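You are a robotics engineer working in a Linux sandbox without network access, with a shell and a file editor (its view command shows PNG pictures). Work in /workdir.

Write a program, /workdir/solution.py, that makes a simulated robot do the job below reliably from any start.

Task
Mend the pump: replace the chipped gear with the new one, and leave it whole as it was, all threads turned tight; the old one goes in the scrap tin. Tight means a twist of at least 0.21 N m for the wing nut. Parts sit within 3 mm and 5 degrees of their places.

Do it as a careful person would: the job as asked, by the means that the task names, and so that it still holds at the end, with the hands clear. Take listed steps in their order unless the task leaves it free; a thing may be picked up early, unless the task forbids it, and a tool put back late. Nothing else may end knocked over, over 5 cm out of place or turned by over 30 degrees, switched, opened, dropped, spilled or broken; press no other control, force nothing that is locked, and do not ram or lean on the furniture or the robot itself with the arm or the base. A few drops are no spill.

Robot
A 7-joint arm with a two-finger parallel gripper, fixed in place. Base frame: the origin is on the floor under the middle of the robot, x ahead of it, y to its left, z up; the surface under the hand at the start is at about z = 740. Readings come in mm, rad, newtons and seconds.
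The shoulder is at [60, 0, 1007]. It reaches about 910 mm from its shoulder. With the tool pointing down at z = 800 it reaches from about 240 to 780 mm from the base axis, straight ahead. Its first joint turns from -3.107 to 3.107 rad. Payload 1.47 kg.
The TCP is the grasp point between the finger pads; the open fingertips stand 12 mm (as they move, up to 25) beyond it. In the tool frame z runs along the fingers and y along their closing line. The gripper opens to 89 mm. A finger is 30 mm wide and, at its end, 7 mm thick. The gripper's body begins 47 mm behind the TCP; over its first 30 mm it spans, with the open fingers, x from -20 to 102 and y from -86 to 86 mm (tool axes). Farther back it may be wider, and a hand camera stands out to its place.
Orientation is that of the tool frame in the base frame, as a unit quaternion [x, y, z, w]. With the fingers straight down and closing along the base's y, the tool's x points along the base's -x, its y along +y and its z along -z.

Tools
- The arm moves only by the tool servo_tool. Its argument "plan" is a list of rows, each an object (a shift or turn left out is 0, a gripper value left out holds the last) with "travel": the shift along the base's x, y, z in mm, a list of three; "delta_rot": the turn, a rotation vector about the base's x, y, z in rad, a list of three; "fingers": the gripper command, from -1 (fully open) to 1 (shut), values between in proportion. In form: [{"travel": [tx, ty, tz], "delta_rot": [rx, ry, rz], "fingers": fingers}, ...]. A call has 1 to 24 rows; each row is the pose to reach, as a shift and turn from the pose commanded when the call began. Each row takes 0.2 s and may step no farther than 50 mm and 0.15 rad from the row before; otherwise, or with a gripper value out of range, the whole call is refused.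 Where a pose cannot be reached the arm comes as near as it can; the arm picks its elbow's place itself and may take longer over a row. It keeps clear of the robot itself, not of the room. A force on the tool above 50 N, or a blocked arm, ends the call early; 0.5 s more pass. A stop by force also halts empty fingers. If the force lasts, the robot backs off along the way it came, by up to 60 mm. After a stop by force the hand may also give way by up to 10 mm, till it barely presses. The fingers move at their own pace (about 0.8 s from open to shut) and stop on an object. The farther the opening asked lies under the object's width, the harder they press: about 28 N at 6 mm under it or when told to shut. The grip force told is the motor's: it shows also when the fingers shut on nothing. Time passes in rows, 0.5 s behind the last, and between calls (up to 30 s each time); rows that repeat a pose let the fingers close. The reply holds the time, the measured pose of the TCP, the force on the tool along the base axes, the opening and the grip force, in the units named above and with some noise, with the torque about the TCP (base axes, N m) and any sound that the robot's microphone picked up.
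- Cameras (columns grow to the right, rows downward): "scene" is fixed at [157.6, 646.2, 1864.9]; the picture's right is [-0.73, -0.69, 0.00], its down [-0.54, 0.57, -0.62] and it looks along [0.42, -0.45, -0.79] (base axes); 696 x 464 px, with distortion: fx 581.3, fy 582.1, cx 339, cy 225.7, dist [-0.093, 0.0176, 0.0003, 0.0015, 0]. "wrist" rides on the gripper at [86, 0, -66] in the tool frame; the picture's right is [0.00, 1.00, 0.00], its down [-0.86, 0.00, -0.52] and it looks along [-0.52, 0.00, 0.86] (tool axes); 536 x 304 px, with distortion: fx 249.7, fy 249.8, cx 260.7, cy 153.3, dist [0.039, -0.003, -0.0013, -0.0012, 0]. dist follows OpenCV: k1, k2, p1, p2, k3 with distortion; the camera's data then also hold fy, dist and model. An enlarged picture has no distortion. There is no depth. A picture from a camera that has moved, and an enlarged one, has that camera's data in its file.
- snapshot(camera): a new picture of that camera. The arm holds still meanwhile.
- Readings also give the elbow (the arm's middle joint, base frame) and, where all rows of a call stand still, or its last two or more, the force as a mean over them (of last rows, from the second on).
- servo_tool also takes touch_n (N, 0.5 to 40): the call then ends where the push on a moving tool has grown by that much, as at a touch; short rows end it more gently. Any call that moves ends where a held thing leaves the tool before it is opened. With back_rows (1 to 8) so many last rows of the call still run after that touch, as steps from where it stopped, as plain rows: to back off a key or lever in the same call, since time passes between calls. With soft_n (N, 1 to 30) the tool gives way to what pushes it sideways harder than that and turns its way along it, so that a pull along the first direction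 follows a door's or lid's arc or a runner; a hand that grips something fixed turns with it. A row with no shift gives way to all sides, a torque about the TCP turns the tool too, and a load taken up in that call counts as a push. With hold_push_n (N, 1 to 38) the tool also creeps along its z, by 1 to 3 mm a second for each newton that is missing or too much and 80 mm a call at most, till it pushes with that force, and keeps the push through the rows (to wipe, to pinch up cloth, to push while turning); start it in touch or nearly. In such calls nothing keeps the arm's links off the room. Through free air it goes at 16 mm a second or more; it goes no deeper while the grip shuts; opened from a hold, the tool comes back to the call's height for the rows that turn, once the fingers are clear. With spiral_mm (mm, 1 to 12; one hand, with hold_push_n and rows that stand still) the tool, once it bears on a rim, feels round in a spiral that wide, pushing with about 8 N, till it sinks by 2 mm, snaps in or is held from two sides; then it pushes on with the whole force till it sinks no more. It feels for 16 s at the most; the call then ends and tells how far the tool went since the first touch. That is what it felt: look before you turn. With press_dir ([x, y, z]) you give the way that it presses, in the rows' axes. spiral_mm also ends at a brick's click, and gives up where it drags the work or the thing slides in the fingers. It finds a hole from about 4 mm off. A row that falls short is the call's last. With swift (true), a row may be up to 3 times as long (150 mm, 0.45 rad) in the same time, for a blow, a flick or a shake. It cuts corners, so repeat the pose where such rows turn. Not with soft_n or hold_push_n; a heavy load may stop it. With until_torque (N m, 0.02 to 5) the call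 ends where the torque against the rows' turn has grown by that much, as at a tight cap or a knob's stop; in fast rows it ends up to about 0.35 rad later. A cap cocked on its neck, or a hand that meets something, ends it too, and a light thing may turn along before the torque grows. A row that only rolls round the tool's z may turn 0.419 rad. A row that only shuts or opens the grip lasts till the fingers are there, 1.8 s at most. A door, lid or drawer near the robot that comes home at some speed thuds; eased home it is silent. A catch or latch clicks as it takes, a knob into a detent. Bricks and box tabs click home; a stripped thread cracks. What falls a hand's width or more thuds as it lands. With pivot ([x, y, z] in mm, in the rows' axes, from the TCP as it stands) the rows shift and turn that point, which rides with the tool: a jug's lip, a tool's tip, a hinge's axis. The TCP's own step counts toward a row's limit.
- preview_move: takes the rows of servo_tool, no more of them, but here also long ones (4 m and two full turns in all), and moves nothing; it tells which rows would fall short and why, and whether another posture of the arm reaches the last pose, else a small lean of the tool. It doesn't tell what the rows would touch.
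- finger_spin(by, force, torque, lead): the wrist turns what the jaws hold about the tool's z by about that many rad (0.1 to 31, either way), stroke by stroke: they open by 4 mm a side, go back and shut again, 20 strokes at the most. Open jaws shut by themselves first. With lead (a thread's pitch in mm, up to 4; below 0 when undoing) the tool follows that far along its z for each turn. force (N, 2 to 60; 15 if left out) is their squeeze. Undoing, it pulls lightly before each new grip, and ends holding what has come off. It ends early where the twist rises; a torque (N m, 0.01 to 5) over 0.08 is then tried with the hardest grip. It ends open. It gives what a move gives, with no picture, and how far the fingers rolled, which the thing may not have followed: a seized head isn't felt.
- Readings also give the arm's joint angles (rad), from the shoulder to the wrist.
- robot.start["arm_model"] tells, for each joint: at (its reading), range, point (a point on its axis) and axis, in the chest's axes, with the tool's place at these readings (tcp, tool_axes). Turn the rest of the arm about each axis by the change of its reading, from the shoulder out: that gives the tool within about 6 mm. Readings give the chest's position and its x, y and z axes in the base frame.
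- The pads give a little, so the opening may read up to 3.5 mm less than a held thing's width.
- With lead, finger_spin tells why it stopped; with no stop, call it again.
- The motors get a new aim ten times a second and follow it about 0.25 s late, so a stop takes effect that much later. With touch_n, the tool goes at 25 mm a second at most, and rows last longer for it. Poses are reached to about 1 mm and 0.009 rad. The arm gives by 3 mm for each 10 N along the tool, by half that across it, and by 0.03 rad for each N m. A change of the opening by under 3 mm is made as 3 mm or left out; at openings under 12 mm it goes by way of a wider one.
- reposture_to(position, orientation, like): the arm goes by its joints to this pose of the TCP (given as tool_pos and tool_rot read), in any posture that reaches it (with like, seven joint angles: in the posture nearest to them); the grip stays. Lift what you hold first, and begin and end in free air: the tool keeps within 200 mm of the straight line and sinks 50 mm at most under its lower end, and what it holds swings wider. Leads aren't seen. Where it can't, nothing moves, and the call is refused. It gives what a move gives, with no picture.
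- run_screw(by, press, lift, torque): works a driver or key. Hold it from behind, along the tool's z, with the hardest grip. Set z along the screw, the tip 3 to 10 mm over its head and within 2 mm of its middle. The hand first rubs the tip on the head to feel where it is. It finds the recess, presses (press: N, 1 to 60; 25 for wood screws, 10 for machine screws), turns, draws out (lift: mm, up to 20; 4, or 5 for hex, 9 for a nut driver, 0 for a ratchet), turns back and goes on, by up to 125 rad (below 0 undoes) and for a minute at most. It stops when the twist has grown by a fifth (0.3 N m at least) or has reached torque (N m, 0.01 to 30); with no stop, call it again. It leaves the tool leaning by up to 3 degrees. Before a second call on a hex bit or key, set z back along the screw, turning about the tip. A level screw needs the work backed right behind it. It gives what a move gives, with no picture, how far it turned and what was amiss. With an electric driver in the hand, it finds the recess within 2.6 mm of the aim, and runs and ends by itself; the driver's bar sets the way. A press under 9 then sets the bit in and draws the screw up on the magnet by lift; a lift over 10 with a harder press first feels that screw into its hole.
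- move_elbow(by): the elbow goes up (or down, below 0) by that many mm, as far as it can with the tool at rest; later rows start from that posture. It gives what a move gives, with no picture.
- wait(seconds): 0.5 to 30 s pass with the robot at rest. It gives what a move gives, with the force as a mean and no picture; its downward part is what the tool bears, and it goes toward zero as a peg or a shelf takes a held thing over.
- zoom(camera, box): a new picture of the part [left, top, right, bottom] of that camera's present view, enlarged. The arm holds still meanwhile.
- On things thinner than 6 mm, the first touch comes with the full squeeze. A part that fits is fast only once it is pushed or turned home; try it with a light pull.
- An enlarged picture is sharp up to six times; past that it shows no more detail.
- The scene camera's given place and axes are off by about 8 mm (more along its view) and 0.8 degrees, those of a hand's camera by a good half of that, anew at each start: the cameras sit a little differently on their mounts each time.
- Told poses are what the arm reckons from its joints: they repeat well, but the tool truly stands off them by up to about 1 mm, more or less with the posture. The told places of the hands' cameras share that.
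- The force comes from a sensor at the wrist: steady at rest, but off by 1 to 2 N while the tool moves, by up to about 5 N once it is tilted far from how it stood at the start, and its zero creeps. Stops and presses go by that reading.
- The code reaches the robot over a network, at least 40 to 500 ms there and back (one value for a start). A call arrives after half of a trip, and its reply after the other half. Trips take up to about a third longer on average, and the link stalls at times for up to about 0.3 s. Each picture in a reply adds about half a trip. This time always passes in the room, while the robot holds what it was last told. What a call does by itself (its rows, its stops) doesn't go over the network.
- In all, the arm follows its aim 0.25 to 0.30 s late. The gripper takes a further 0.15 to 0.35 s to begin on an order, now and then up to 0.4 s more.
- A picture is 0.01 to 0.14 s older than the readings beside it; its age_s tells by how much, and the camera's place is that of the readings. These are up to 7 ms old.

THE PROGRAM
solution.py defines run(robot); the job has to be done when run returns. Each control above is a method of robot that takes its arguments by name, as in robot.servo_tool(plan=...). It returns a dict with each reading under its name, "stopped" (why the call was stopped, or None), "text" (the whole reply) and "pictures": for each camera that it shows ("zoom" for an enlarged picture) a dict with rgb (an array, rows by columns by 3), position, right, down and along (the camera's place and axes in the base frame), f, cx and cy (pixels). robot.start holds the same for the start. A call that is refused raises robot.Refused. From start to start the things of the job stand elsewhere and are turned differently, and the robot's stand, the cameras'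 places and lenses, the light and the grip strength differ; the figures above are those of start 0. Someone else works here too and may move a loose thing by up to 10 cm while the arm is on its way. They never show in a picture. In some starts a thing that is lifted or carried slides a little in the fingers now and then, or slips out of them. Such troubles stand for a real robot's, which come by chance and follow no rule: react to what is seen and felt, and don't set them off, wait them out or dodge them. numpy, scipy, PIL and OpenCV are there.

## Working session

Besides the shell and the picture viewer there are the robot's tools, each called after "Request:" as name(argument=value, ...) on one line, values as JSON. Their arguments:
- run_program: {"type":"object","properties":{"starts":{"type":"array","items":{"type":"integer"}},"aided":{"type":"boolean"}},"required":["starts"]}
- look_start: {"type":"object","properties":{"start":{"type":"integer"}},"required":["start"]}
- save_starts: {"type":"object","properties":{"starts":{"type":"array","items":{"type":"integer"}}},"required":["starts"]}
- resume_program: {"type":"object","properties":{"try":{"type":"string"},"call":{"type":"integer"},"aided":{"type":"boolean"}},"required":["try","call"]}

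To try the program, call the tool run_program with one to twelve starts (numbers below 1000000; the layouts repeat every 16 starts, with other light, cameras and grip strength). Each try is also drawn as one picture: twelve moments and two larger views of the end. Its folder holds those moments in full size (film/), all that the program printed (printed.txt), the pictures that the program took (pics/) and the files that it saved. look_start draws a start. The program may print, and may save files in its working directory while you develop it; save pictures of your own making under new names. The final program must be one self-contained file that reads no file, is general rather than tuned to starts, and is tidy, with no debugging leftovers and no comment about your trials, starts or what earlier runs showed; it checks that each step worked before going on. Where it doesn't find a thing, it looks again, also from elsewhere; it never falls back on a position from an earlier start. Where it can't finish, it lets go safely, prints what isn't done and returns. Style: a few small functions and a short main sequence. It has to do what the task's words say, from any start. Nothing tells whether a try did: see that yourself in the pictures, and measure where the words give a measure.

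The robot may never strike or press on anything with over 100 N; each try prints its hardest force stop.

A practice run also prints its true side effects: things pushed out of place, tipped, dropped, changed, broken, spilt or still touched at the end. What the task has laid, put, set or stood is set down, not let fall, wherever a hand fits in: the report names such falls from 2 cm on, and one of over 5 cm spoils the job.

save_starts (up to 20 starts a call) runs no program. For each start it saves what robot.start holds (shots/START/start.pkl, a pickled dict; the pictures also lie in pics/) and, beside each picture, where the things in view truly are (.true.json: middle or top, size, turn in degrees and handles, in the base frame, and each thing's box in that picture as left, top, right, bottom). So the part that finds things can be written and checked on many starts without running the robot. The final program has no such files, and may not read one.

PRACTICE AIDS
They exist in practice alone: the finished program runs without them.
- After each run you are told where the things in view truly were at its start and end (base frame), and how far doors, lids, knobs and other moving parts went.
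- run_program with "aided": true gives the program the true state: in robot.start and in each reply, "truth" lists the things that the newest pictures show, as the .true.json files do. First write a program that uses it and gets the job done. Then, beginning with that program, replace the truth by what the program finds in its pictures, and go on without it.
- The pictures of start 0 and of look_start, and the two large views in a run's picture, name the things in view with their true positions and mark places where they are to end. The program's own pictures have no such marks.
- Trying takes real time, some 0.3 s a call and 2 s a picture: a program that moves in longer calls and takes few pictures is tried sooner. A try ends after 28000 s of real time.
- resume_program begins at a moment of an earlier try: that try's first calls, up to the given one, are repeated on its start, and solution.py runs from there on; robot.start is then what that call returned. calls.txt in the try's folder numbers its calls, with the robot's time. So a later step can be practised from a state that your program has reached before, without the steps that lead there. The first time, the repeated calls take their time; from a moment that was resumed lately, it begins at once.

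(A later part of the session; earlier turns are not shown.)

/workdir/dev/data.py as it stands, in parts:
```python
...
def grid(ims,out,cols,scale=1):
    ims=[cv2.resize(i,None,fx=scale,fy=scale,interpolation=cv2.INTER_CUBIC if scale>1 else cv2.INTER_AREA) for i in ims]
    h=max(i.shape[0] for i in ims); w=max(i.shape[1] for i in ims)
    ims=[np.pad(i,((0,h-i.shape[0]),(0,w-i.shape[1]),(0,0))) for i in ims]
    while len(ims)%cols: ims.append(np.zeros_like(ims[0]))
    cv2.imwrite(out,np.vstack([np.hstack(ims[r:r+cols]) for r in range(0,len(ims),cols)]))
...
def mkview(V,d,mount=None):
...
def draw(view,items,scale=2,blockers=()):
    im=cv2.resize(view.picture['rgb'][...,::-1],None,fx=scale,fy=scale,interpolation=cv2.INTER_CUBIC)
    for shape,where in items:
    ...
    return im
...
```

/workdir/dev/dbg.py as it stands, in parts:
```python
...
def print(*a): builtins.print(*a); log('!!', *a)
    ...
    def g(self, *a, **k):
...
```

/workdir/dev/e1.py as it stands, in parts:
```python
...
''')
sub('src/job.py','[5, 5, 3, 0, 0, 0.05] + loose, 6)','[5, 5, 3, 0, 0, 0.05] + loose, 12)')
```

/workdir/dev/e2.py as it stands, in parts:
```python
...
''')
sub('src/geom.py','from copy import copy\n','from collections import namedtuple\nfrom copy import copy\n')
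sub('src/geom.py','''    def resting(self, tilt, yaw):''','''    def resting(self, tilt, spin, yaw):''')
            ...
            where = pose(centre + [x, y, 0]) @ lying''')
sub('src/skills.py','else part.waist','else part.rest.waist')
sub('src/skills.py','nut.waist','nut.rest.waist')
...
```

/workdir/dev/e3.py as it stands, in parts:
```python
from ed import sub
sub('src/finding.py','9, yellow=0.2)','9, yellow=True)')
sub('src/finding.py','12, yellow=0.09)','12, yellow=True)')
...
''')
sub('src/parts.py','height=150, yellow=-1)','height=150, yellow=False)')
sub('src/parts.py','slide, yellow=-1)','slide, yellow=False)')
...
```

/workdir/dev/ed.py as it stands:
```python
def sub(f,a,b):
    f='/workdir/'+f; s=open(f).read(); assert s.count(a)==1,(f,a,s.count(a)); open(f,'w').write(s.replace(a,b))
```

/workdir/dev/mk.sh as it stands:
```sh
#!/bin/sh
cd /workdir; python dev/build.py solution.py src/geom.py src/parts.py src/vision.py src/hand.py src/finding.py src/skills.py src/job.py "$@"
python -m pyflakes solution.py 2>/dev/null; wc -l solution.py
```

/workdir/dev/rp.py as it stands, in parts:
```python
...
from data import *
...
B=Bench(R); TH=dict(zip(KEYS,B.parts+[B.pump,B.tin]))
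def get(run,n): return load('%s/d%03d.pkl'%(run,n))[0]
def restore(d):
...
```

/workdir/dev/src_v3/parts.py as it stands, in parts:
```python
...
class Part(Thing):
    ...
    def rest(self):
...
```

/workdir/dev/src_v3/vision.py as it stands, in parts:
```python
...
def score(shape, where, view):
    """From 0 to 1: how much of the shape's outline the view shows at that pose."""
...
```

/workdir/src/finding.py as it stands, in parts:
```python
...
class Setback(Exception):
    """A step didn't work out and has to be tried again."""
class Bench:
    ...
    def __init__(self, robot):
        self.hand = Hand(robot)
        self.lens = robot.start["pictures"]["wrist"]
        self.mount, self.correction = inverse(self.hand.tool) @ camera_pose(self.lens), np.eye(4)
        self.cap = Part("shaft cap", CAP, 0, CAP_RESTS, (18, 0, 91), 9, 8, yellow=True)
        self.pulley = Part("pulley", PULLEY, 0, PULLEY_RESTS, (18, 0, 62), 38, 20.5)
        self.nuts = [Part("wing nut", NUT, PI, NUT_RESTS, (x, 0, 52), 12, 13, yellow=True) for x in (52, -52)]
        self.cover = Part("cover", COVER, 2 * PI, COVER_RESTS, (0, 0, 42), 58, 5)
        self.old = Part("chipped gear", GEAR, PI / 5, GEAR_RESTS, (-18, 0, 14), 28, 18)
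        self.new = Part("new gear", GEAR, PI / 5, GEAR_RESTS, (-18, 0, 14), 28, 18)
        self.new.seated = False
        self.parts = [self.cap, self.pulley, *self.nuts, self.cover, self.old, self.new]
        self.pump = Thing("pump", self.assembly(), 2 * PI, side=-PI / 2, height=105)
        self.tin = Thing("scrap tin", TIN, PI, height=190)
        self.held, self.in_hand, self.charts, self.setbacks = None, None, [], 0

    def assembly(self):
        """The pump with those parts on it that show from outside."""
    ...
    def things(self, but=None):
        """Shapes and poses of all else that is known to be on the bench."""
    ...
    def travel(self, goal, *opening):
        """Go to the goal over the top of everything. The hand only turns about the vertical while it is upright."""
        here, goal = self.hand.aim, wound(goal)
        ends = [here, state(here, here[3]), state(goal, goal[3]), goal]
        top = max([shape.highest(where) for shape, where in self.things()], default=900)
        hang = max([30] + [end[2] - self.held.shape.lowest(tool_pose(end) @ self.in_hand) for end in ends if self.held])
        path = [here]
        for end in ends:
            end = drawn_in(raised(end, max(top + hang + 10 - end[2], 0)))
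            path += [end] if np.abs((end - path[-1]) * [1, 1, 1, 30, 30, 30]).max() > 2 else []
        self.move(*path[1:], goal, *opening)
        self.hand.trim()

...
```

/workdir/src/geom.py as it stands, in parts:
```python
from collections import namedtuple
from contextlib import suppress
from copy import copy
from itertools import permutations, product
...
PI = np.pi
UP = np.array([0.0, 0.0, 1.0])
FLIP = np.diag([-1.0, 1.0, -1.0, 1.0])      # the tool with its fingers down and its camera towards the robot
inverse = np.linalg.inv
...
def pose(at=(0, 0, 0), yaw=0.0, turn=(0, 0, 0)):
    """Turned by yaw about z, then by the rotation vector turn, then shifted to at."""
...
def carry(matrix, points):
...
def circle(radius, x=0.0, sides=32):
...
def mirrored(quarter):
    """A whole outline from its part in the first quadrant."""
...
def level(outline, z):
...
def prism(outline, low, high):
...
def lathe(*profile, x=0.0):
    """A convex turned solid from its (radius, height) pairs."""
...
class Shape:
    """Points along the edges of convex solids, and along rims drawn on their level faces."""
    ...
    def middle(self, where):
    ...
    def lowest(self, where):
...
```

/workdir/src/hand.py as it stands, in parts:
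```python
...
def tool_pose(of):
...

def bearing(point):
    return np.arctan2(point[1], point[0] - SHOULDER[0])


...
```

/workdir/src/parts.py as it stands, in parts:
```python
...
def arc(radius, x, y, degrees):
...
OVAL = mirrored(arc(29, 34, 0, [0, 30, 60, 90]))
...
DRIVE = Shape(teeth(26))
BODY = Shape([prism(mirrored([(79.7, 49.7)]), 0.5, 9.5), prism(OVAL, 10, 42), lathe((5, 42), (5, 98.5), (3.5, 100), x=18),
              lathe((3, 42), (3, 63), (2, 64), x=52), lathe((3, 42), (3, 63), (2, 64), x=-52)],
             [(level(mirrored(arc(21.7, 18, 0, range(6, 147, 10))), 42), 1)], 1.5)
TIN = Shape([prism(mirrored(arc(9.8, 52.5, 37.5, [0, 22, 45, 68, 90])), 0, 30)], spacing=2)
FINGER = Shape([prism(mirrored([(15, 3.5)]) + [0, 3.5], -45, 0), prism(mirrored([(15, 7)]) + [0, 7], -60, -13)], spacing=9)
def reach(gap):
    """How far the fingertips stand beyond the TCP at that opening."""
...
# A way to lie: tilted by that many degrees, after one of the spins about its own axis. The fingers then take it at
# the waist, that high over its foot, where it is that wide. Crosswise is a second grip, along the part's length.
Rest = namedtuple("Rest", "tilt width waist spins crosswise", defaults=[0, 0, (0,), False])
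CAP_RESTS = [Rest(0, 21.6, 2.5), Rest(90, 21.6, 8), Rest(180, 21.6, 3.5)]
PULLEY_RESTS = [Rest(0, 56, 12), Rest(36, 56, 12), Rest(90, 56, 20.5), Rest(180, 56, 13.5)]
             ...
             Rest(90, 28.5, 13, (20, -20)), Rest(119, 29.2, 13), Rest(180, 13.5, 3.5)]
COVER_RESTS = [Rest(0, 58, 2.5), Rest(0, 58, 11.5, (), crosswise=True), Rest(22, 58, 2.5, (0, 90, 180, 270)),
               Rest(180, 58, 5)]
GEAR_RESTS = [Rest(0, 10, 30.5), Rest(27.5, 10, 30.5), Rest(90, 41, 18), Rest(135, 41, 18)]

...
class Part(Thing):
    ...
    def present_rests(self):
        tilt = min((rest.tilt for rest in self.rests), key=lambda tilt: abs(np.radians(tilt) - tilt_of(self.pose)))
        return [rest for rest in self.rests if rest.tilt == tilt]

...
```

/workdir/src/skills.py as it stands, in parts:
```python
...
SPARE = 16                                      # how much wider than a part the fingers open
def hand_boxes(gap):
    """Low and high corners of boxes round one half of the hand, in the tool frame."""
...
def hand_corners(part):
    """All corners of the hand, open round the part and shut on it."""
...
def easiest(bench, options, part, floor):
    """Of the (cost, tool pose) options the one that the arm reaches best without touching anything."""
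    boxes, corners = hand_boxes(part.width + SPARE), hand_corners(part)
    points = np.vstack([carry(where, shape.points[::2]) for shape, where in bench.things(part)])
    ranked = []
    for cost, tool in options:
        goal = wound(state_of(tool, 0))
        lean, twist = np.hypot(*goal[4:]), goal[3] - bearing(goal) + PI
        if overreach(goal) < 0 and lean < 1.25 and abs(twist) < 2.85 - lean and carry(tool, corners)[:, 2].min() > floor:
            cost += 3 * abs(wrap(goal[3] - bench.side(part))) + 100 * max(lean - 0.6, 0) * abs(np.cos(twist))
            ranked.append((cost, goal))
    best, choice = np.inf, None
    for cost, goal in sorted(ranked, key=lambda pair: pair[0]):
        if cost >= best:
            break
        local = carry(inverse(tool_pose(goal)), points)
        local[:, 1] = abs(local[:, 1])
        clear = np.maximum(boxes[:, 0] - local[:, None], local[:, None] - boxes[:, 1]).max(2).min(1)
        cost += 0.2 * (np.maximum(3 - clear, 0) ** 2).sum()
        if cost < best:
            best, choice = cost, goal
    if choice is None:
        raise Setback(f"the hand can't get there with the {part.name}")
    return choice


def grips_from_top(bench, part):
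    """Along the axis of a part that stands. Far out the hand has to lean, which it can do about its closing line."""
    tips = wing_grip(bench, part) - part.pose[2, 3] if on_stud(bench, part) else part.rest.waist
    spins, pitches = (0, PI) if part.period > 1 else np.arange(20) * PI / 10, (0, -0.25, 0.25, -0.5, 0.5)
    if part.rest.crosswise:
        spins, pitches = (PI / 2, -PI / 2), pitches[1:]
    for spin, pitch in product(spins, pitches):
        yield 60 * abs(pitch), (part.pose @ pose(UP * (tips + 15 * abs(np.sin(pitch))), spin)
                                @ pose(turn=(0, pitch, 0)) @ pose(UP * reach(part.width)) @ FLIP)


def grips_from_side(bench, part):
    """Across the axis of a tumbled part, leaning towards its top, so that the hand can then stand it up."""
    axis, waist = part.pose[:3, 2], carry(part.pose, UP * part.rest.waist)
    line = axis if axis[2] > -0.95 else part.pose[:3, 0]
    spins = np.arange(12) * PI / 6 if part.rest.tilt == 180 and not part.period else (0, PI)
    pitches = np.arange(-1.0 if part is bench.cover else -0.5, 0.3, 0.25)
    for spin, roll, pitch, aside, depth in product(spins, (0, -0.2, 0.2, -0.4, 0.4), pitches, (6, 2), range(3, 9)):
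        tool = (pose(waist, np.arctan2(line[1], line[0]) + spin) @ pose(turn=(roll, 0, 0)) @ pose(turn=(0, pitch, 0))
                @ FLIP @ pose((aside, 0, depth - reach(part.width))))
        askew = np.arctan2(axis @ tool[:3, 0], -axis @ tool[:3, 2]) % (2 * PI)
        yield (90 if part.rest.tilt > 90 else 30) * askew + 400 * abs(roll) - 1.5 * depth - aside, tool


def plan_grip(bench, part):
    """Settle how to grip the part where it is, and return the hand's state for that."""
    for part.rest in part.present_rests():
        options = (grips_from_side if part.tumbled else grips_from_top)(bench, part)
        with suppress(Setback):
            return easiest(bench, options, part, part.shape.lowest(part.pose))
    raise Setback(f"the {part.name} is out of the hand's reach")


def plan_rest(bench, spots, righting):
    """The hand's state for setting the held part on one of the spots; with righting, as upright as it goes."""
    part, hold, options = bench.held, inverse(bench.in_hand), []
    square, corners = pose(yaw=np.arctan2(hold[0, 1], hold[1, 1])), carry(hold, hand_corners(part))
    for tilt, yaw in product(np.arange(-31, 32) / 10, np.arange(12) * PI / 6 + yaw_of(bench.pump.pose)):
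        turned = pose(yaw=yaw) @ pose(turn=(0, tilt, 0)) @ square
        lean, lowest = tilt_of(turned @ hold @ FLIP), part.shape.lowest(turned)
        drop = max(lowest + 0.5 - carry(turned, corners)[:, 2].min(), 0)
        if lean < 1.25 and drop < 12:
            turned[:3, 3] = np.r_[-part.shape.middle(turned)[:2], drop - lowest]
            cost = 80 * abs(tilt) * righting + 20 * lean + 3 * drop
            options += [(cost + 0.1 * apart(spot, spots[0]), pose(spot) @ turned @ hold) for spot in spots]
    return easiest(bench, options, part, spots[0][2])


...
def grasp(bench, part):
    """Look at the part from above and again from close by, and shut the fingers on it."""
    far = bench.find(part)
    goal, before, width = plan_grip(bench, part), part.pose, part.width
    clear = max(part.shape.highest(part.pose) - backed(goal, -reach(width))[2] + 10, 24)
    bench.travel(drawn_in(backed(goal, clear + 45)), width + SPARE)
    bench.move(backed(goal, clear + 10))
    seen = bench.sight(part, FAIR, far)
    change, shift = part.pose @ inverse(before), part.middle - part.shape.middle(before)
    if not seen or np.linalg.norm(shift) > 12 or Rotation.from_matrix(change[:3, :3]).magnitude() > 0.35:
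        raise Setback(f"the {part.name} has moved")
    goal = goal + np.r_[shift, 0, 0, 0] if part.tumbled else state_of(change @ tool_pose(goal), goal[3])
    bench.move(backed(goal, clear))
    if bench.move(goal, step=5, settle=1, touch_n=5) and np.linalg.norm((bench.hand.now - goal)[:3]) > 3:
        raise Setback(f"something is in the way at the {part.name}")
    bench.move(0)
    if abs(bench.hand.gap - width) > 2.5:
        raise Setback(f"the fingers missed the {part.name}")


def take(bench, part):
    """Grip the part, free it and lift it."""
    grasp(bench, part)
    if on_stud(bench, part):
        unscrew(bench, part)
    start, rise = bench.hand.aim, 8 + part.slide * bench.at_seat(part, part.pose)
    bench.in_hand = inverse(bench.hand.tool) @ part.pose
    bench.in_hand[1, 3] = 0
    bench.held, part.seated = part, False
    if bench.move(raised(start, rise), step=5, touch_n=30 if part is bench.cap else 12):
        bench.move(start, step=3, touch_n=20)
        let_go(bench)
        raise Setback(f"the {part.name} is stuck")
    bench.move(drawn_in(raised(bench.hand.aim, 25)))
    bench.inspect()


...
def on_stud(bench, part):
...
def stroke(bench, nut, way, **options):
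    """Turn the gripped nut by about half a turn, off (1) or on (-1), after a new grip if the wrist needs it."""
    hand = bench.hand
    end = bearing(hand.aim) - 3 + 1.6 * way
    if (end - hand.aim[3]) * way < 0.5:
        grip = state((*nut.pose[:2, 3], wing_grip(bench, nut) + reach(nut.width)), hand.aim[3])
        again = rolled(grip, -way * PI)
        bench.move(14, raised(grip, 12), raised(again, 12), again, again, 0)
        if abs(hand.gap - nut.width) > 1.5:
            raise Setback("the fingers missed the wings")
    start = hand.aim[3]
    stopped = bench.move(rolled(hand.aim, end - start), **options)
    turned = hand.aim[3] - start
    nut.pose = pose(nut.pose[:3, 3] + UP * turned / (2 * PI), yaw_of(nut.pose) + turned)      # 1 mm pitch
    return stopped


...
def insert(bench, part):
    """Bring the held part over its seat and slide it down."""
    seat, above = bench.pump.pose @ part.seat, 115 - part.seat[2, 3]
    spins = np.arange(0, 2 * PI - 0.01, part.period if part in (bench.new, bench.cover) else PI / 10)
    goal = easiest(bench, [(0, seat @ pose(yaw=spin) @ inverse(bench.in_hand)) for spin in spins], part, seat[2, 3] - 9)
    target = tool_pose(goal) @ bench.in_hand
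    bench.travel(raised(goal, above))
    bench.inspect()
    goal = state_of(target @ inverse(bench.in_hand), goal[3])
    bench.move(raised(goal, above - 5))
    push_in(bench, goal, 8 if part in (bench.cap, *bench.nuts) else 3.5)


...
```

View /workdir/dev/m1.png

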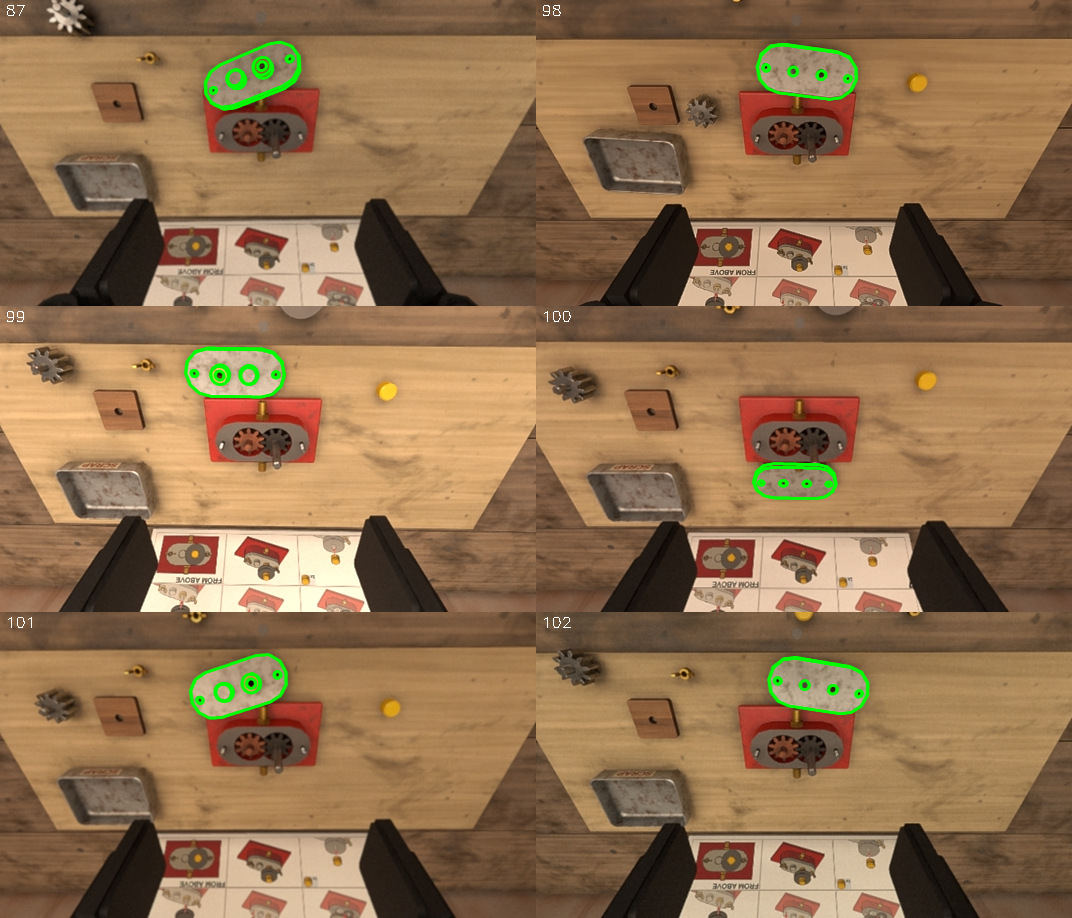

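```bash
cd /workdir; ls -d runs/*_start* | sed 's/_start.*//' | uniq -c | tr '\n' ' '; echo; for d in runs/01[4-9]_* runs/02[0-2]_*; do [ -f $d/log.txt ] && awk -v d=$d '/^=====/{s=$0} /^#[0-9]+ .*p: /{match($0,/p: \[[^]]*\]/); p=substr($0,RSTART,RLENGTH)} /PUMP/{q=$4" "$5} /^!!.*slipped/{print d, substr(s,7), "|", $5,$6, p, "pump", q}' $d/log.txt; done | cut -c6-140 | grep -v "again\|first\|last"
```

```text
      1 runs/002       1 runs/003       1 runs/004       1 runs/006       1 runs/007       1 runs/008       1 runs/009       1 runs/010       1 runs/011      12 runs/012       1 runs/013      12 runs/014       2 runs/015       4 runs/016       4 runs/017       4 runs/018       4 runs/019       8 runs/020       8 runs/021      12 runs/022       6 runs/023 
015_start0 take_off wing nut | nut slipped p: [583.3, 230.1, 880.6] pump [584.3 180.6
015_start1 take_off wing nut | nut slipped p: [596.5, -53.8, 823.5] pump [633.8 230.2
016_start6 take_off shaft cap | cap slipped p: [516.1, 242.4, 859.6] pump [684.6 230.5
017_start1 take_off wing nut | nut slipped p: [475.1, 135.1, 890.0] pump [634.3 229.5
017_start1 take_off wing nut | nut slipped p: [519.8, 290.4, 898.2] pump [633.9 229.5
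017_start1 scrap chipped gear | gear slipped p: [680.1, 109.6, 932.6] pump [634. 229.3
017_start6 take_off cover | slipped out p: [473.8, -152.1, 815.6] pump [684.7 230.3
020_start72 take_off pulley | slipped out p: [467.6, 182.7, 899.5] pump [635. 280.2
020_start73 put_on wing nut | nut slipped p: [532.4, 18.6, 899.3] pump [585.9 130.
020_start73 put_on wing nut | nut slipped p: [530.5, 166.8, 891.6] pump [585.9 130.
020_start73 put_on wing nut | nut slipped p: [599.5, 150.8, 902.8] pump [585.9 130.5
021_start72 take_off wing nut | nut slipped p: [582.1, 152.0, 898.0] pump [634.9 280.
021_start73 put_on wing nut | nut slipped p: [501.1, -16.1, 820.4] pump [585.9 130.1
021_start73 put_on wing nut | nut slipped p: [564.7, 166.1, 902.3] pump [585.7 129.8
021_start73 put_on pulley | slipped out p: [416.3, 173.3, 895.1] pump [585.2 129.6
021_start81 take_off wing nut | nut slipped p: [441.2, 109.8, 898.8] pump [634.8 230.
021_start81 take_off cover | slipped out p: [516.1, 39.1, 896.9] pump [634.9 230.2
022_start87 take_off wing nut | nut slipped p: [684.8, 178.2, 865.7] pump [684.5 230.2
022_start87 take_off cover | slipped out p: [678.0, 222.0, 907.9] pump [683.8 229.9
022_start90 take_off pulley | slipped out p: [413.2, 232.1, 827.4] pump [585.1 180.1
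022_start96 put_on cover | slipped out p: [424.7, 6.4, 891.8] pump [584.7 180.8
022_start97 take_off wing nut | nut slipped p: [435.2, 113.7, 828.8] pump [634.5 230.1
```

```bash
cd /workdir; export PYTHONDONTWRITEBYTECODE=1; grep -n "zoom\|PUMP" runs/023_start99/log.txt | head -14 | cut -c1-100; cat > dev/t9.py <<'EOF'
from rp import *
run='023_start99'
import glob
d=get(run,12); restore(d); where=TH['pump'].pose; cor=d['correction']
def port(side):
    T=pose((0,0,26),turn=(-side*PI/2,0,0))
    return [carry(T,prism(circle(8.5,sides=6),29,37)), carry(T,lathe((5,37),(5,59)))]
P=Shape(port(1)+port(-1))
ims=[]
for n in range(3,10):
    d=get(run,n); v=mkview(V,d,cor)
    if v.size[0]>600 or abs(v.size[0]-v.size[1])>3: continue
    ims.append(draw(v,[(P,where)],1.6)); print(n,v.size)
grid(ims[:4],'m1.png',2)
EOF
cd dev; python t9.py; grep -n "def draw" -A12 data.py
```

```text
4:#3 zoom d001
5:#4 zoom d002
8:#6 zoom d003
11:#8 zoom d004
13:#10 zoom d005
15:#12 zoom d006
17:#14 zoom d007
21:    PUMP pump at [584.5 180.4 783.6] yaw 90.6 tilt 0.0 | err [-0.5  0.4 -0.4] yaw -90.0 tilt 0 [1
27:#22 zoom d008
30:#25 zoom d009
33:#28 zoom d010
34:#29 zoom d011
36:#30 zoom d012
38:#31 zoom d013
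22:def draw(view,items,scale=2,blockers=()):
23-    im=cv2.resize(view.picture['rgb'][...,::-1],None,fx=scale,fy=scale,interpolation=cv2.INTER_CUBIC)
24-    for shape,where in items:
25-        _,px,_=view.edges(shape,where,4000)
26-        for u,v in (px+.5)*scale-.5: cv2.circle(im,(int(round(u*4)),int(round(v*4))),3,(0,255,0),-1,cv2.LINE_AA,2)
27-    return im
28-def tr(d,name): return [t for t in d['truth'] if t['name']==name]
29-def rectify(view,where,z,half,ppm=8):
30-    x,y=np.meshgrid(np.arange(-half[0]*ppm,half[0]*ppm)/ppm,np.arange(-half[1]*ppm,half[1]*ppm)/ppm)
31-    P=np.stack([x,y,np.full_like(x,z)],-1)@where[:3,:3].T+where[:3,3]
32-    im=cv2.remap(view.picture['rgb'][...,::-1].copy(),view.project(P).astype(np.float32),None,cv2.INTER_CUBIC)
33-    g=im.copy()
34-    for k in range(-half[0]//5*5,half[0],5): cv2.line(g,(int((k+half[0])*ppm),0),(int((k+half[0])*ppm),9999),(255,255,0) if k%10==0 else (255,0,0),1); cv2.putText(im,str(k),(int((k+half[0])*ppm),12),0,.35,(255,255,255)) if k%10==0 else 0Traceback (most recent call last):
  File "/workdir/dev/t9.py", line 14, in <module>
    grid(ims[:4],'m1.png',2)
    ~~~~^^^^^^^^^^^^^^^^^^^^
  File "/workdir/dev/data.py", line 8, in grid
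    h=max(i.shape[0] for i in ims); w=max(i.shape[1] for i in ims)
ValueError: max() iterable argument is empty
```

```bash
cd /workdir; export PYTHONDONTWRITEBYTECODE=1; cat > dev/t9.py <<'EOF'
from rp import *
run='023_start99'
d=get(run,8); restore(d); where=TH['pump'].pose; cor=d['correction']
def port(side):
    T=pose((0,0,26),turn=(-side*PI/2,0,0))
    return [carry(T,prism(circle(8.5,sides=6),29,37)), carry(T,lathe((5,37),(5,59)))]
P=Shape(port(1)+port(-1))
ims=[]
for n in range(4,8):
    d=get(run,n); v=mkview(V,d,cor)
    ims.append(draw(v,[(P,where)],1.1)); print(n,v.size)
grid(ims[:4],'m1.png',2)
EOF
cd dev; python t9.py
```

```text
4 [536 306]
5 [536 306]
6 [536 306]
7 [536 306]
```

View /workdir/dev/m1.png

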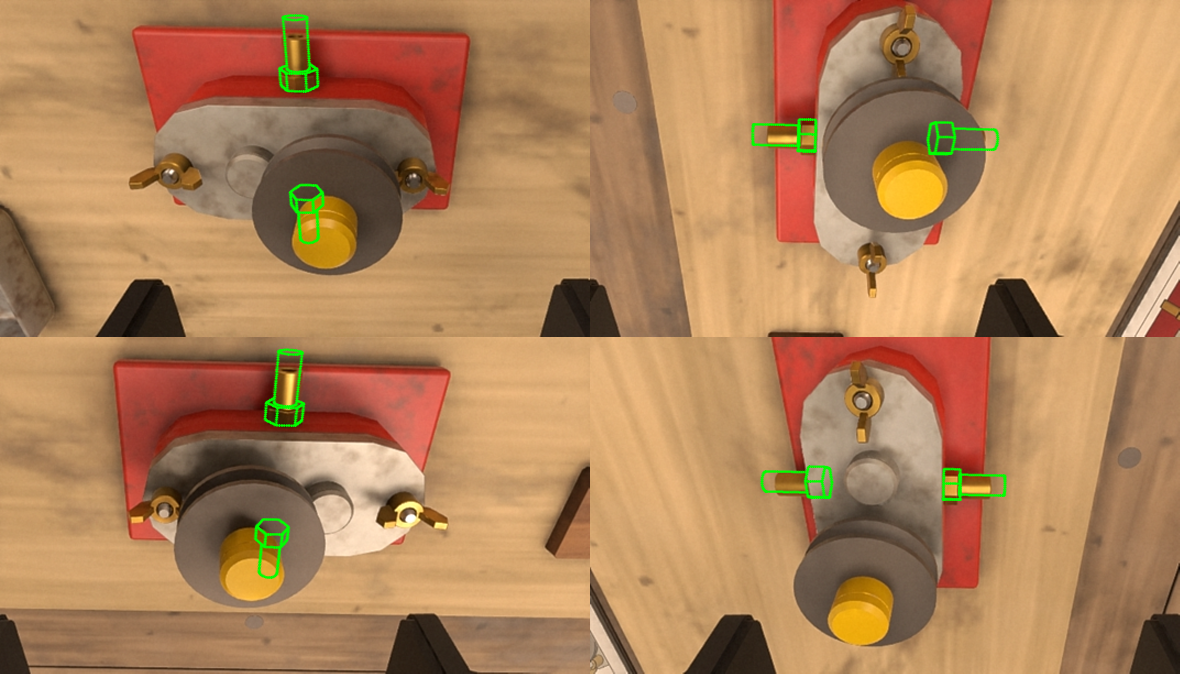

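```bash
cd /workdir; export PYTHONDONTWRITEBYTECODE=1; cat > dev/t9.py <<'EOF'
from ed import sub
sub('src/geom.py', '''from contextlib import suppress
''', '')
sub('src/parts.py', '''BODY = Shape([prism(mirrored([(79.7, 49.7)]), 0.5, 9.5), prism(OVAL, 10, 42), lathe((5, 42), (5, 98.5), (3.5, 100), x=18),
              lathe((3, 42), (3, 63), (2, 64), x=52), lathe((3, 42), (3, 63), (2, 64), x=-52)],
             [(level(mirrored(arc(21.7, 18, 0, range(6, 147, 10))), 42), 1)], 1.5)
''', '''PORTS = [carry(pose((0, 0, 26), turn=(PI / 2, 0, 0)), prism(outline, -end, end))
         for outline, end in ((circle(4.8), 51), (circle(8.5, sides=6), 35))]
BODY = Shape([prism(mirrored([(79.7, 49.7)]), 0.5, 9.5), prism(OVAL, 10, 42), *PORTS,
              lathe((5, 42), (5, 98.5), (3.5, 100), x=18), *[lathe((3, 42), (3, 63), (2, 64), x=x) for x in (52, -52)]],
             [(level(mirrored(arc(21.7, 18, 0, range(6, 147, 10))), 42), 1)], 1.5)
DECK = level(np.mgrid[-76:77:4, -48:49:4].reshape(2, -1).T, 9.5)        # the top of the pump's base plate
''')
sub('src/parts.py', '''# the waist, that high over its foot, where it is that wide. Crosswise is a second grip, along the part's length.
Rest = namedtuple("Rest", "tilt width waist spins crosswise", defaults=[0, 0, (0,), False])
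''', '''# the waist, that high over its foot, where it is that wide, and up to play mm from its middle. Crosswise is a second
# grip, in which they close along the part's length.
Rest = namedtuple("Rest", "tilt width waist spins play crosswise", defaults=[0, 0, (0,), 0, False])
''')
sub('src/parts.py', '''COVER_RESTS = [Rest(0, 58, 2.5), Rest(0, 58, 11.5, (), crosswise=True), Rest(22, 58, 2.5, (0, 90, 180, 270)),
               Rest(180, 58, 5)]
''', '''COVER_RESTS = [Rest(0, 58, 2.5, play=25), Rest(0, 58, 11.5, (), crosswise=True),
               Rest(22, 58, 2.5, (0, 90, 180, 270), play=25), Rest(180, 58, 5, play=25)]
''')
sub('src/parts.py', '''if rest.tilt == tilt]''', '''if abs(rest.tilt - tilt) < 25]''')
sub('src/finding.py', '''        self.held, self.in_hand, self.charts, self.setbacks = None, None, [], 0''',
 '''        self.held, self.in_hand, self.charts, self.blocked, self.setbacks = None, None, [], [], 0''')
sub('src/hand.py', '''def bearing(point):''', '''def distance(one, other):
    """How far apart two states are, with turns reckoned 30 mm from the TCP."""
    return np.linalg.norm((one - other) * [1, 1, 1, 30, 30, 30])


def bearing(point):''')
sub('src/finding.py', '''np.abs((end - path[-1]) * [1, 1, 1, 30, 30, 30]).max() > 2''', '''distance(end, path[-1]) > 2''')
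sub('src/skills.py', '''    """Of the (cost, tool pose) options the one that the arm reaches best without touching anything."""
    boxes, corners = hand_boxes(part.width + SPARE), hand_corners(part)
    points = np.vstack([carry(where, shape.points[::2]) for shape, where in bench.things(part)])
''', '''    """Of the (cost, tool pose) options the one that the arm reaches best without touching anything: its whole cost
    and the hand's state, or None."""
    boxes, corners = hand_boxes(part.width + SPARE), hand_corners(part)
    points = np.vstack([carry(bench.pump.pose, DECK)]
                       + [carry(where, shape.points[::2]) for shape, where in bench.things(part)])
''')
sub('src/skills.py', '''    if choice is None:
        raise Setback(f"the hand can't get there with the {part.name}")
    return choice
''', '''    return best, choice


def reachable(goal, part):
    if goal is None:
        raise Setback(f"the hand can't get there with the {part.name}")
    return goal
''')
sub('src/skills.py', '''        cost += 0.2 * (np.maximum(3 - clear, 0) ** 2).sum()
''', '''        cost += 0.2 * (np.maximum(3 - clear, 0) ** 2).sum()
        cost += sum(100 * np.exp(-distance(goal, other) / 15) for other in bench.blocked)
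''')
sub('src/skills.py', '''    if part.rest.crosswise:
        spins, pitches = (PI / 2, -PI / 2), pitches[1:]
''', '''    if on_stud(bench, part):
        pitches = pitches[:1]
    if part.rest.crosswise:
        spins, pitches = (PI / 2, -PI / 2), pitches[1:]
''')
sub('src/skills.py', '''        yield 60 * abs(pitch), (part.pose @ pose(UP * (tips + 15 * abs(np.sin(pitch))), spin)
                                @ pose(turn=(0, pitch, 0)) @ pose(UP * reach(part.width)) @ FLIP)
''', '''        tool = (part.pose @ pose(UP * (tips + 15 * abs(np.sin(pitch))), spin) @ pose(turn=(0, pitch, 0))
                @ pose(UP * reach(part.width)) @ FLIP)
        yield 60 * abs(pitch) + 60 * part.rest.crosswise, tool
''')
sub('src/skills.py', '''    line = axis if axis[2] > -0.95 else part.pose[:3, 0]
''', '''    line = part.pose[:3, 0] if part.rest.tilt == 180 else axis
''')
sub('src/skills.py', '''        yield (90 if part.rest.tilt > 90 else 30) * askew + 400 * abs(roll) - 1.5 * depth - aside, tool
''', '''        slant = 200 * abs(roll) + 600 * abs(axis @ tool[:3, 1])
        yield (90 if part.rest.tilt > 90 else 30) * askew + slant - 1.5 * depth - aside, tool
''')
sub('src/skills.py', '''    for part.rest in part.present_rests():
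        options = (grips_from_side if part.tumbled else grips_from_top)(bench, part)
        with suppress(Setback):
            return easiest(bench, options, part, part.shape.lowest(part.pose))
    raise Setback(f"the {part.name} is out of the hand's reach")
''', '''    plans = []
    for part.rest in part.present_rests():
        grips = (grips_from_side if part.tumbled else grips_from_top)(bench, part)
        options = [(cost + 2 * abs(shift), pose(shift * part.pose[:3, 0]) @ tool)
                   for cost, tool in grips for shift in {0, -part.rest.play, part.rest.play}]
        plans.append((*easiest(bench, options, part, part.shape.lowest(part.pose)), part.rest))
    _, goal, part.rest = min(plans, key=lambda plan: plan[0])
    return reachable(goal, part)
''')
sub('src/skills.py', '''    return easiest(bench, options, part, spots[0][2])''', '''    return reachable(easiest(bench, options, part, spots[0][2])[1], part)''')
sub('src/skills.py', '''    goal = easiest(bench, [(0, seat @ pose(yaw=spin) @ inverse(bench.in_hand)) for spin in spins], part, seat[2, 3] - 9)
''', '''    options = [(0, seat @ pose(yaw=spin) @ inverse(bench.in_hand)) for spin in spins]
    goal = reachable(easiest(bench, options, part, seat[2, 3] - 9)[1], part)
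''')
sub('src/skills.py', '''        raise Setback(f"something is in the way at the {part.name}")''', '''        bench.blocked.append(goal)
        raise Setback(f"something is in the way at the {part.name}")''')
sub('src/job.py', '''    hand = bench.hand
    for bench.setbacks in range(16):''', '''    hand, bench.blocked = bench.hand, []
    for bench.setbacks in range(16):''')
sub('dev/drop2.py', 'part, seat[2, 3] - 9)', 'part, seat[2, 3] - 9)[1]')
sub('dev/drop2.py', '''    hand = bench.hand
    for bench.setbacks in range(5)''', '''    hand = bench.hand; bench.blocked = []
    for bench.setbacks in range(7)''')
EOF
cd dev && python t9.py; cat > t9.py <<'EOF'
from rp import *
import glob, skills as S
for s in (87,98,99,100,101,102):
    fs=sorted(glob.glob('/workdir/runs/023_start%d/d*.pkl'%s)); n=int(fs[-1][-7:-4])
    d=get('023_start%d'%s,n); v=restore(d); c=TH['cover']; B.blocked=[]; B.setbacks=0
    for k in range(3):
        t=time.process_time()
        try: g=S.plan_grip(B,c)
        except Setback as e: print(s,e); break
        h=inverse(c.pose)@tool_pose(g)@pose((0,0,reach(58)))
        print(s,c.rest.tilt,c.rest.crosswise,'tip in part',h[:3,3].round(1),'lean',np.degrees(np.hypot(*g[4:])).round(),'yaw',np.degrees(g[3]).round(),'%.1fs'%(time.process_time()-t)); B.blocked.append(g)
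d=get('022_start87',int(sorted(glob.glob('/workdir/runs/022_start87/d*.pkl'))[-1][-7:-4])); restore(d); B.blocked=[]; g=S.plan_grip(B,c); print(c.rest,g.round(2))
run='023_start99'
d=get(run,8); restore(d); where=TH['pump'].pose; cor=d['correction']
for k in ('cap','pulley','cover'): TH[k].seated=True
P=B.assembly(); ims=[]
for n in range(4,8):
    d=get(run,n); v=mkview(V,d,cor); ims.append(draw(v,[(P,where)],1.1)); print(score(P,where,v))
grid(ims[:4],'m1.png',2)
EOF
python t9.py
```

```text
87 0 True tip in part [ 0.   0.  15.2] lean 24.0 yaw -158.0 0.0s
87 0 True tip in part [ 0.   0.  15.2] lean 53.0 yaw -158.0 0.0s
87 0 True tip in part [ 0.   0.  18.7] lean 10.0 yaw -158.0 0.0s
98 180 False tip in part [30.   0.2  9.4] lean 14.0 yaw -277.0 1.0s
98 180 False tip in part [26.2  0.2  8.4] lean 14.0 yaw -277.0 1.6s
98 180 False tip in part [-30.1  -0.7   9.3] lean 18.0 yaw -99.0 1.7s
99 0 False tip in part [0.  0.  9.7] lean 29.0 yaw -90.0 0.1s
99 0 False tip in part [0.  0.  6.2] lean 14.0 yaw -270.0 0.1s
99 0 True tip in part [-0.  -0.  15.2] lean 14.0 yaw -180.0 0.3s
100 180 False tip in part [-30.1  -0.    9.4] lean 14.0 yaw -92.0 1.2s
100 180 False tip in part [30.  -0.   9.4] lean 14.0 yaw -272.0 1.3s
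100 180 False tip in part [18.9  1.5 12.8] lean 11.0 yaw -92.0 1.6s
101 0 False tip in part [0.  0.  2.5] lean 11.0 yaw -73.0 0.2s
101 0 False tip in part [0.  0.  2.5] lean 11.0 yaw -253.0 0.2s
101 0 True tip in part [ 0.   0.  15.2] lean 26.0 yaw -162.0 0.3s
102 180 False tip in part [1.2 0.6 8.4] lean 18.0 yaw -100.0 1.5s
102 180 False tip in part [30.1  0.7  9.3] lean 18.0 yaw -100.0 1.8s
102 180 False tip in part [-2.7  0.4  7.4] lean 18.0 yaw -280.0 2.0s
Rest(tilt=0, width=58, waist=11.5, spins=(), play=0, crosswise=True) [ 7.9521e+02  2.1644e+02  7.8691e+02 -3.3500e+00 -5.0000e-02 -2.4000e-01]
0.4296428288511733
0.5007696846787972
0.47389167145465927
0.43934182078417516
```

View /workdir/dev/m1.png

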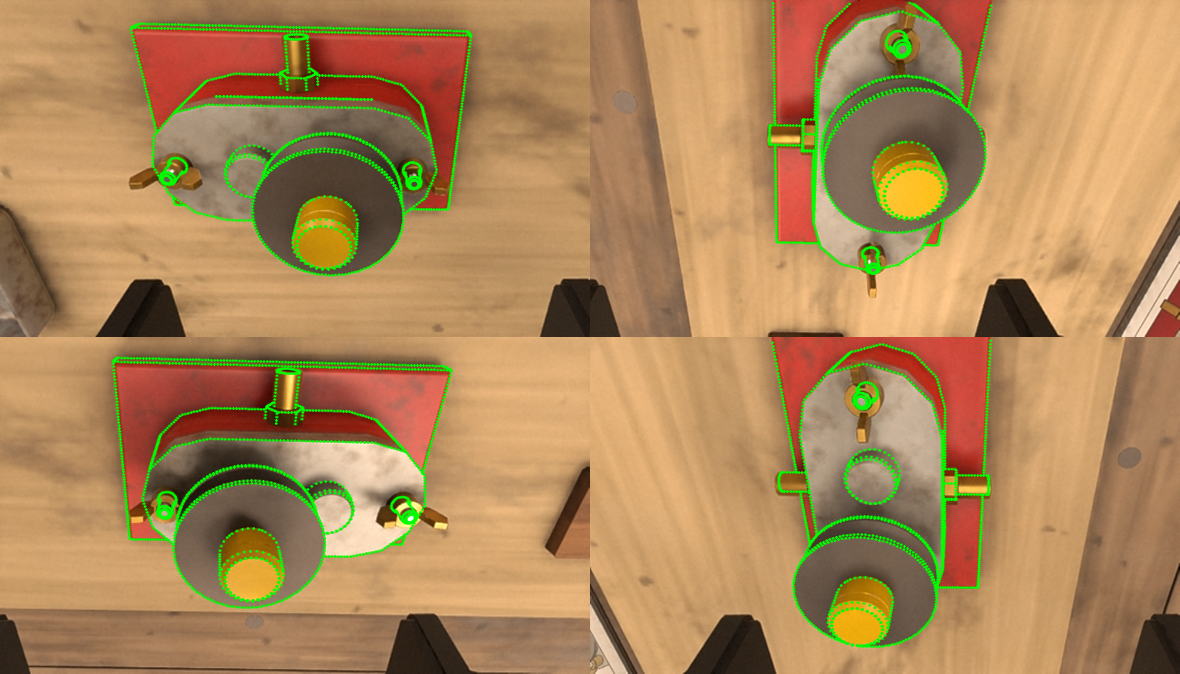

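```bash
cd /workdir; export PYTHONDONTWRITEBYTECODE=1; cat > dev/t9.py <<'EOF'
from ed import sub
sub('src/skills.py', '''        cost += 0.2 * (np.maximum(3 - clear, 0) ** 2).sum()
''', '''        cost += 0.2 * (np.maximum(3 - clear, 0) ** 2).sum() + 10 * (clear < 0).sum()
''')
sub('src/skills.py', '''(tips + 15 * abs(np.sin(pitch))), spin) @ pose(turn=(0, pitch, 0))
                @ pose(UP * reach(part.width)) @ FLIP)''', '''(tips + 7 * abs(pitch)), spin) @ pose(turn=(0, pitch, 0))
                @ pose((-8 * np.sign(pitch), 0, reach(part.width))) @ FLIP)''')
EOF
cd dev && python t9.py; cd ..; dev/mk.sh dev/dbg.py dev/drop2.py
```

```text
1413 solution.py
```

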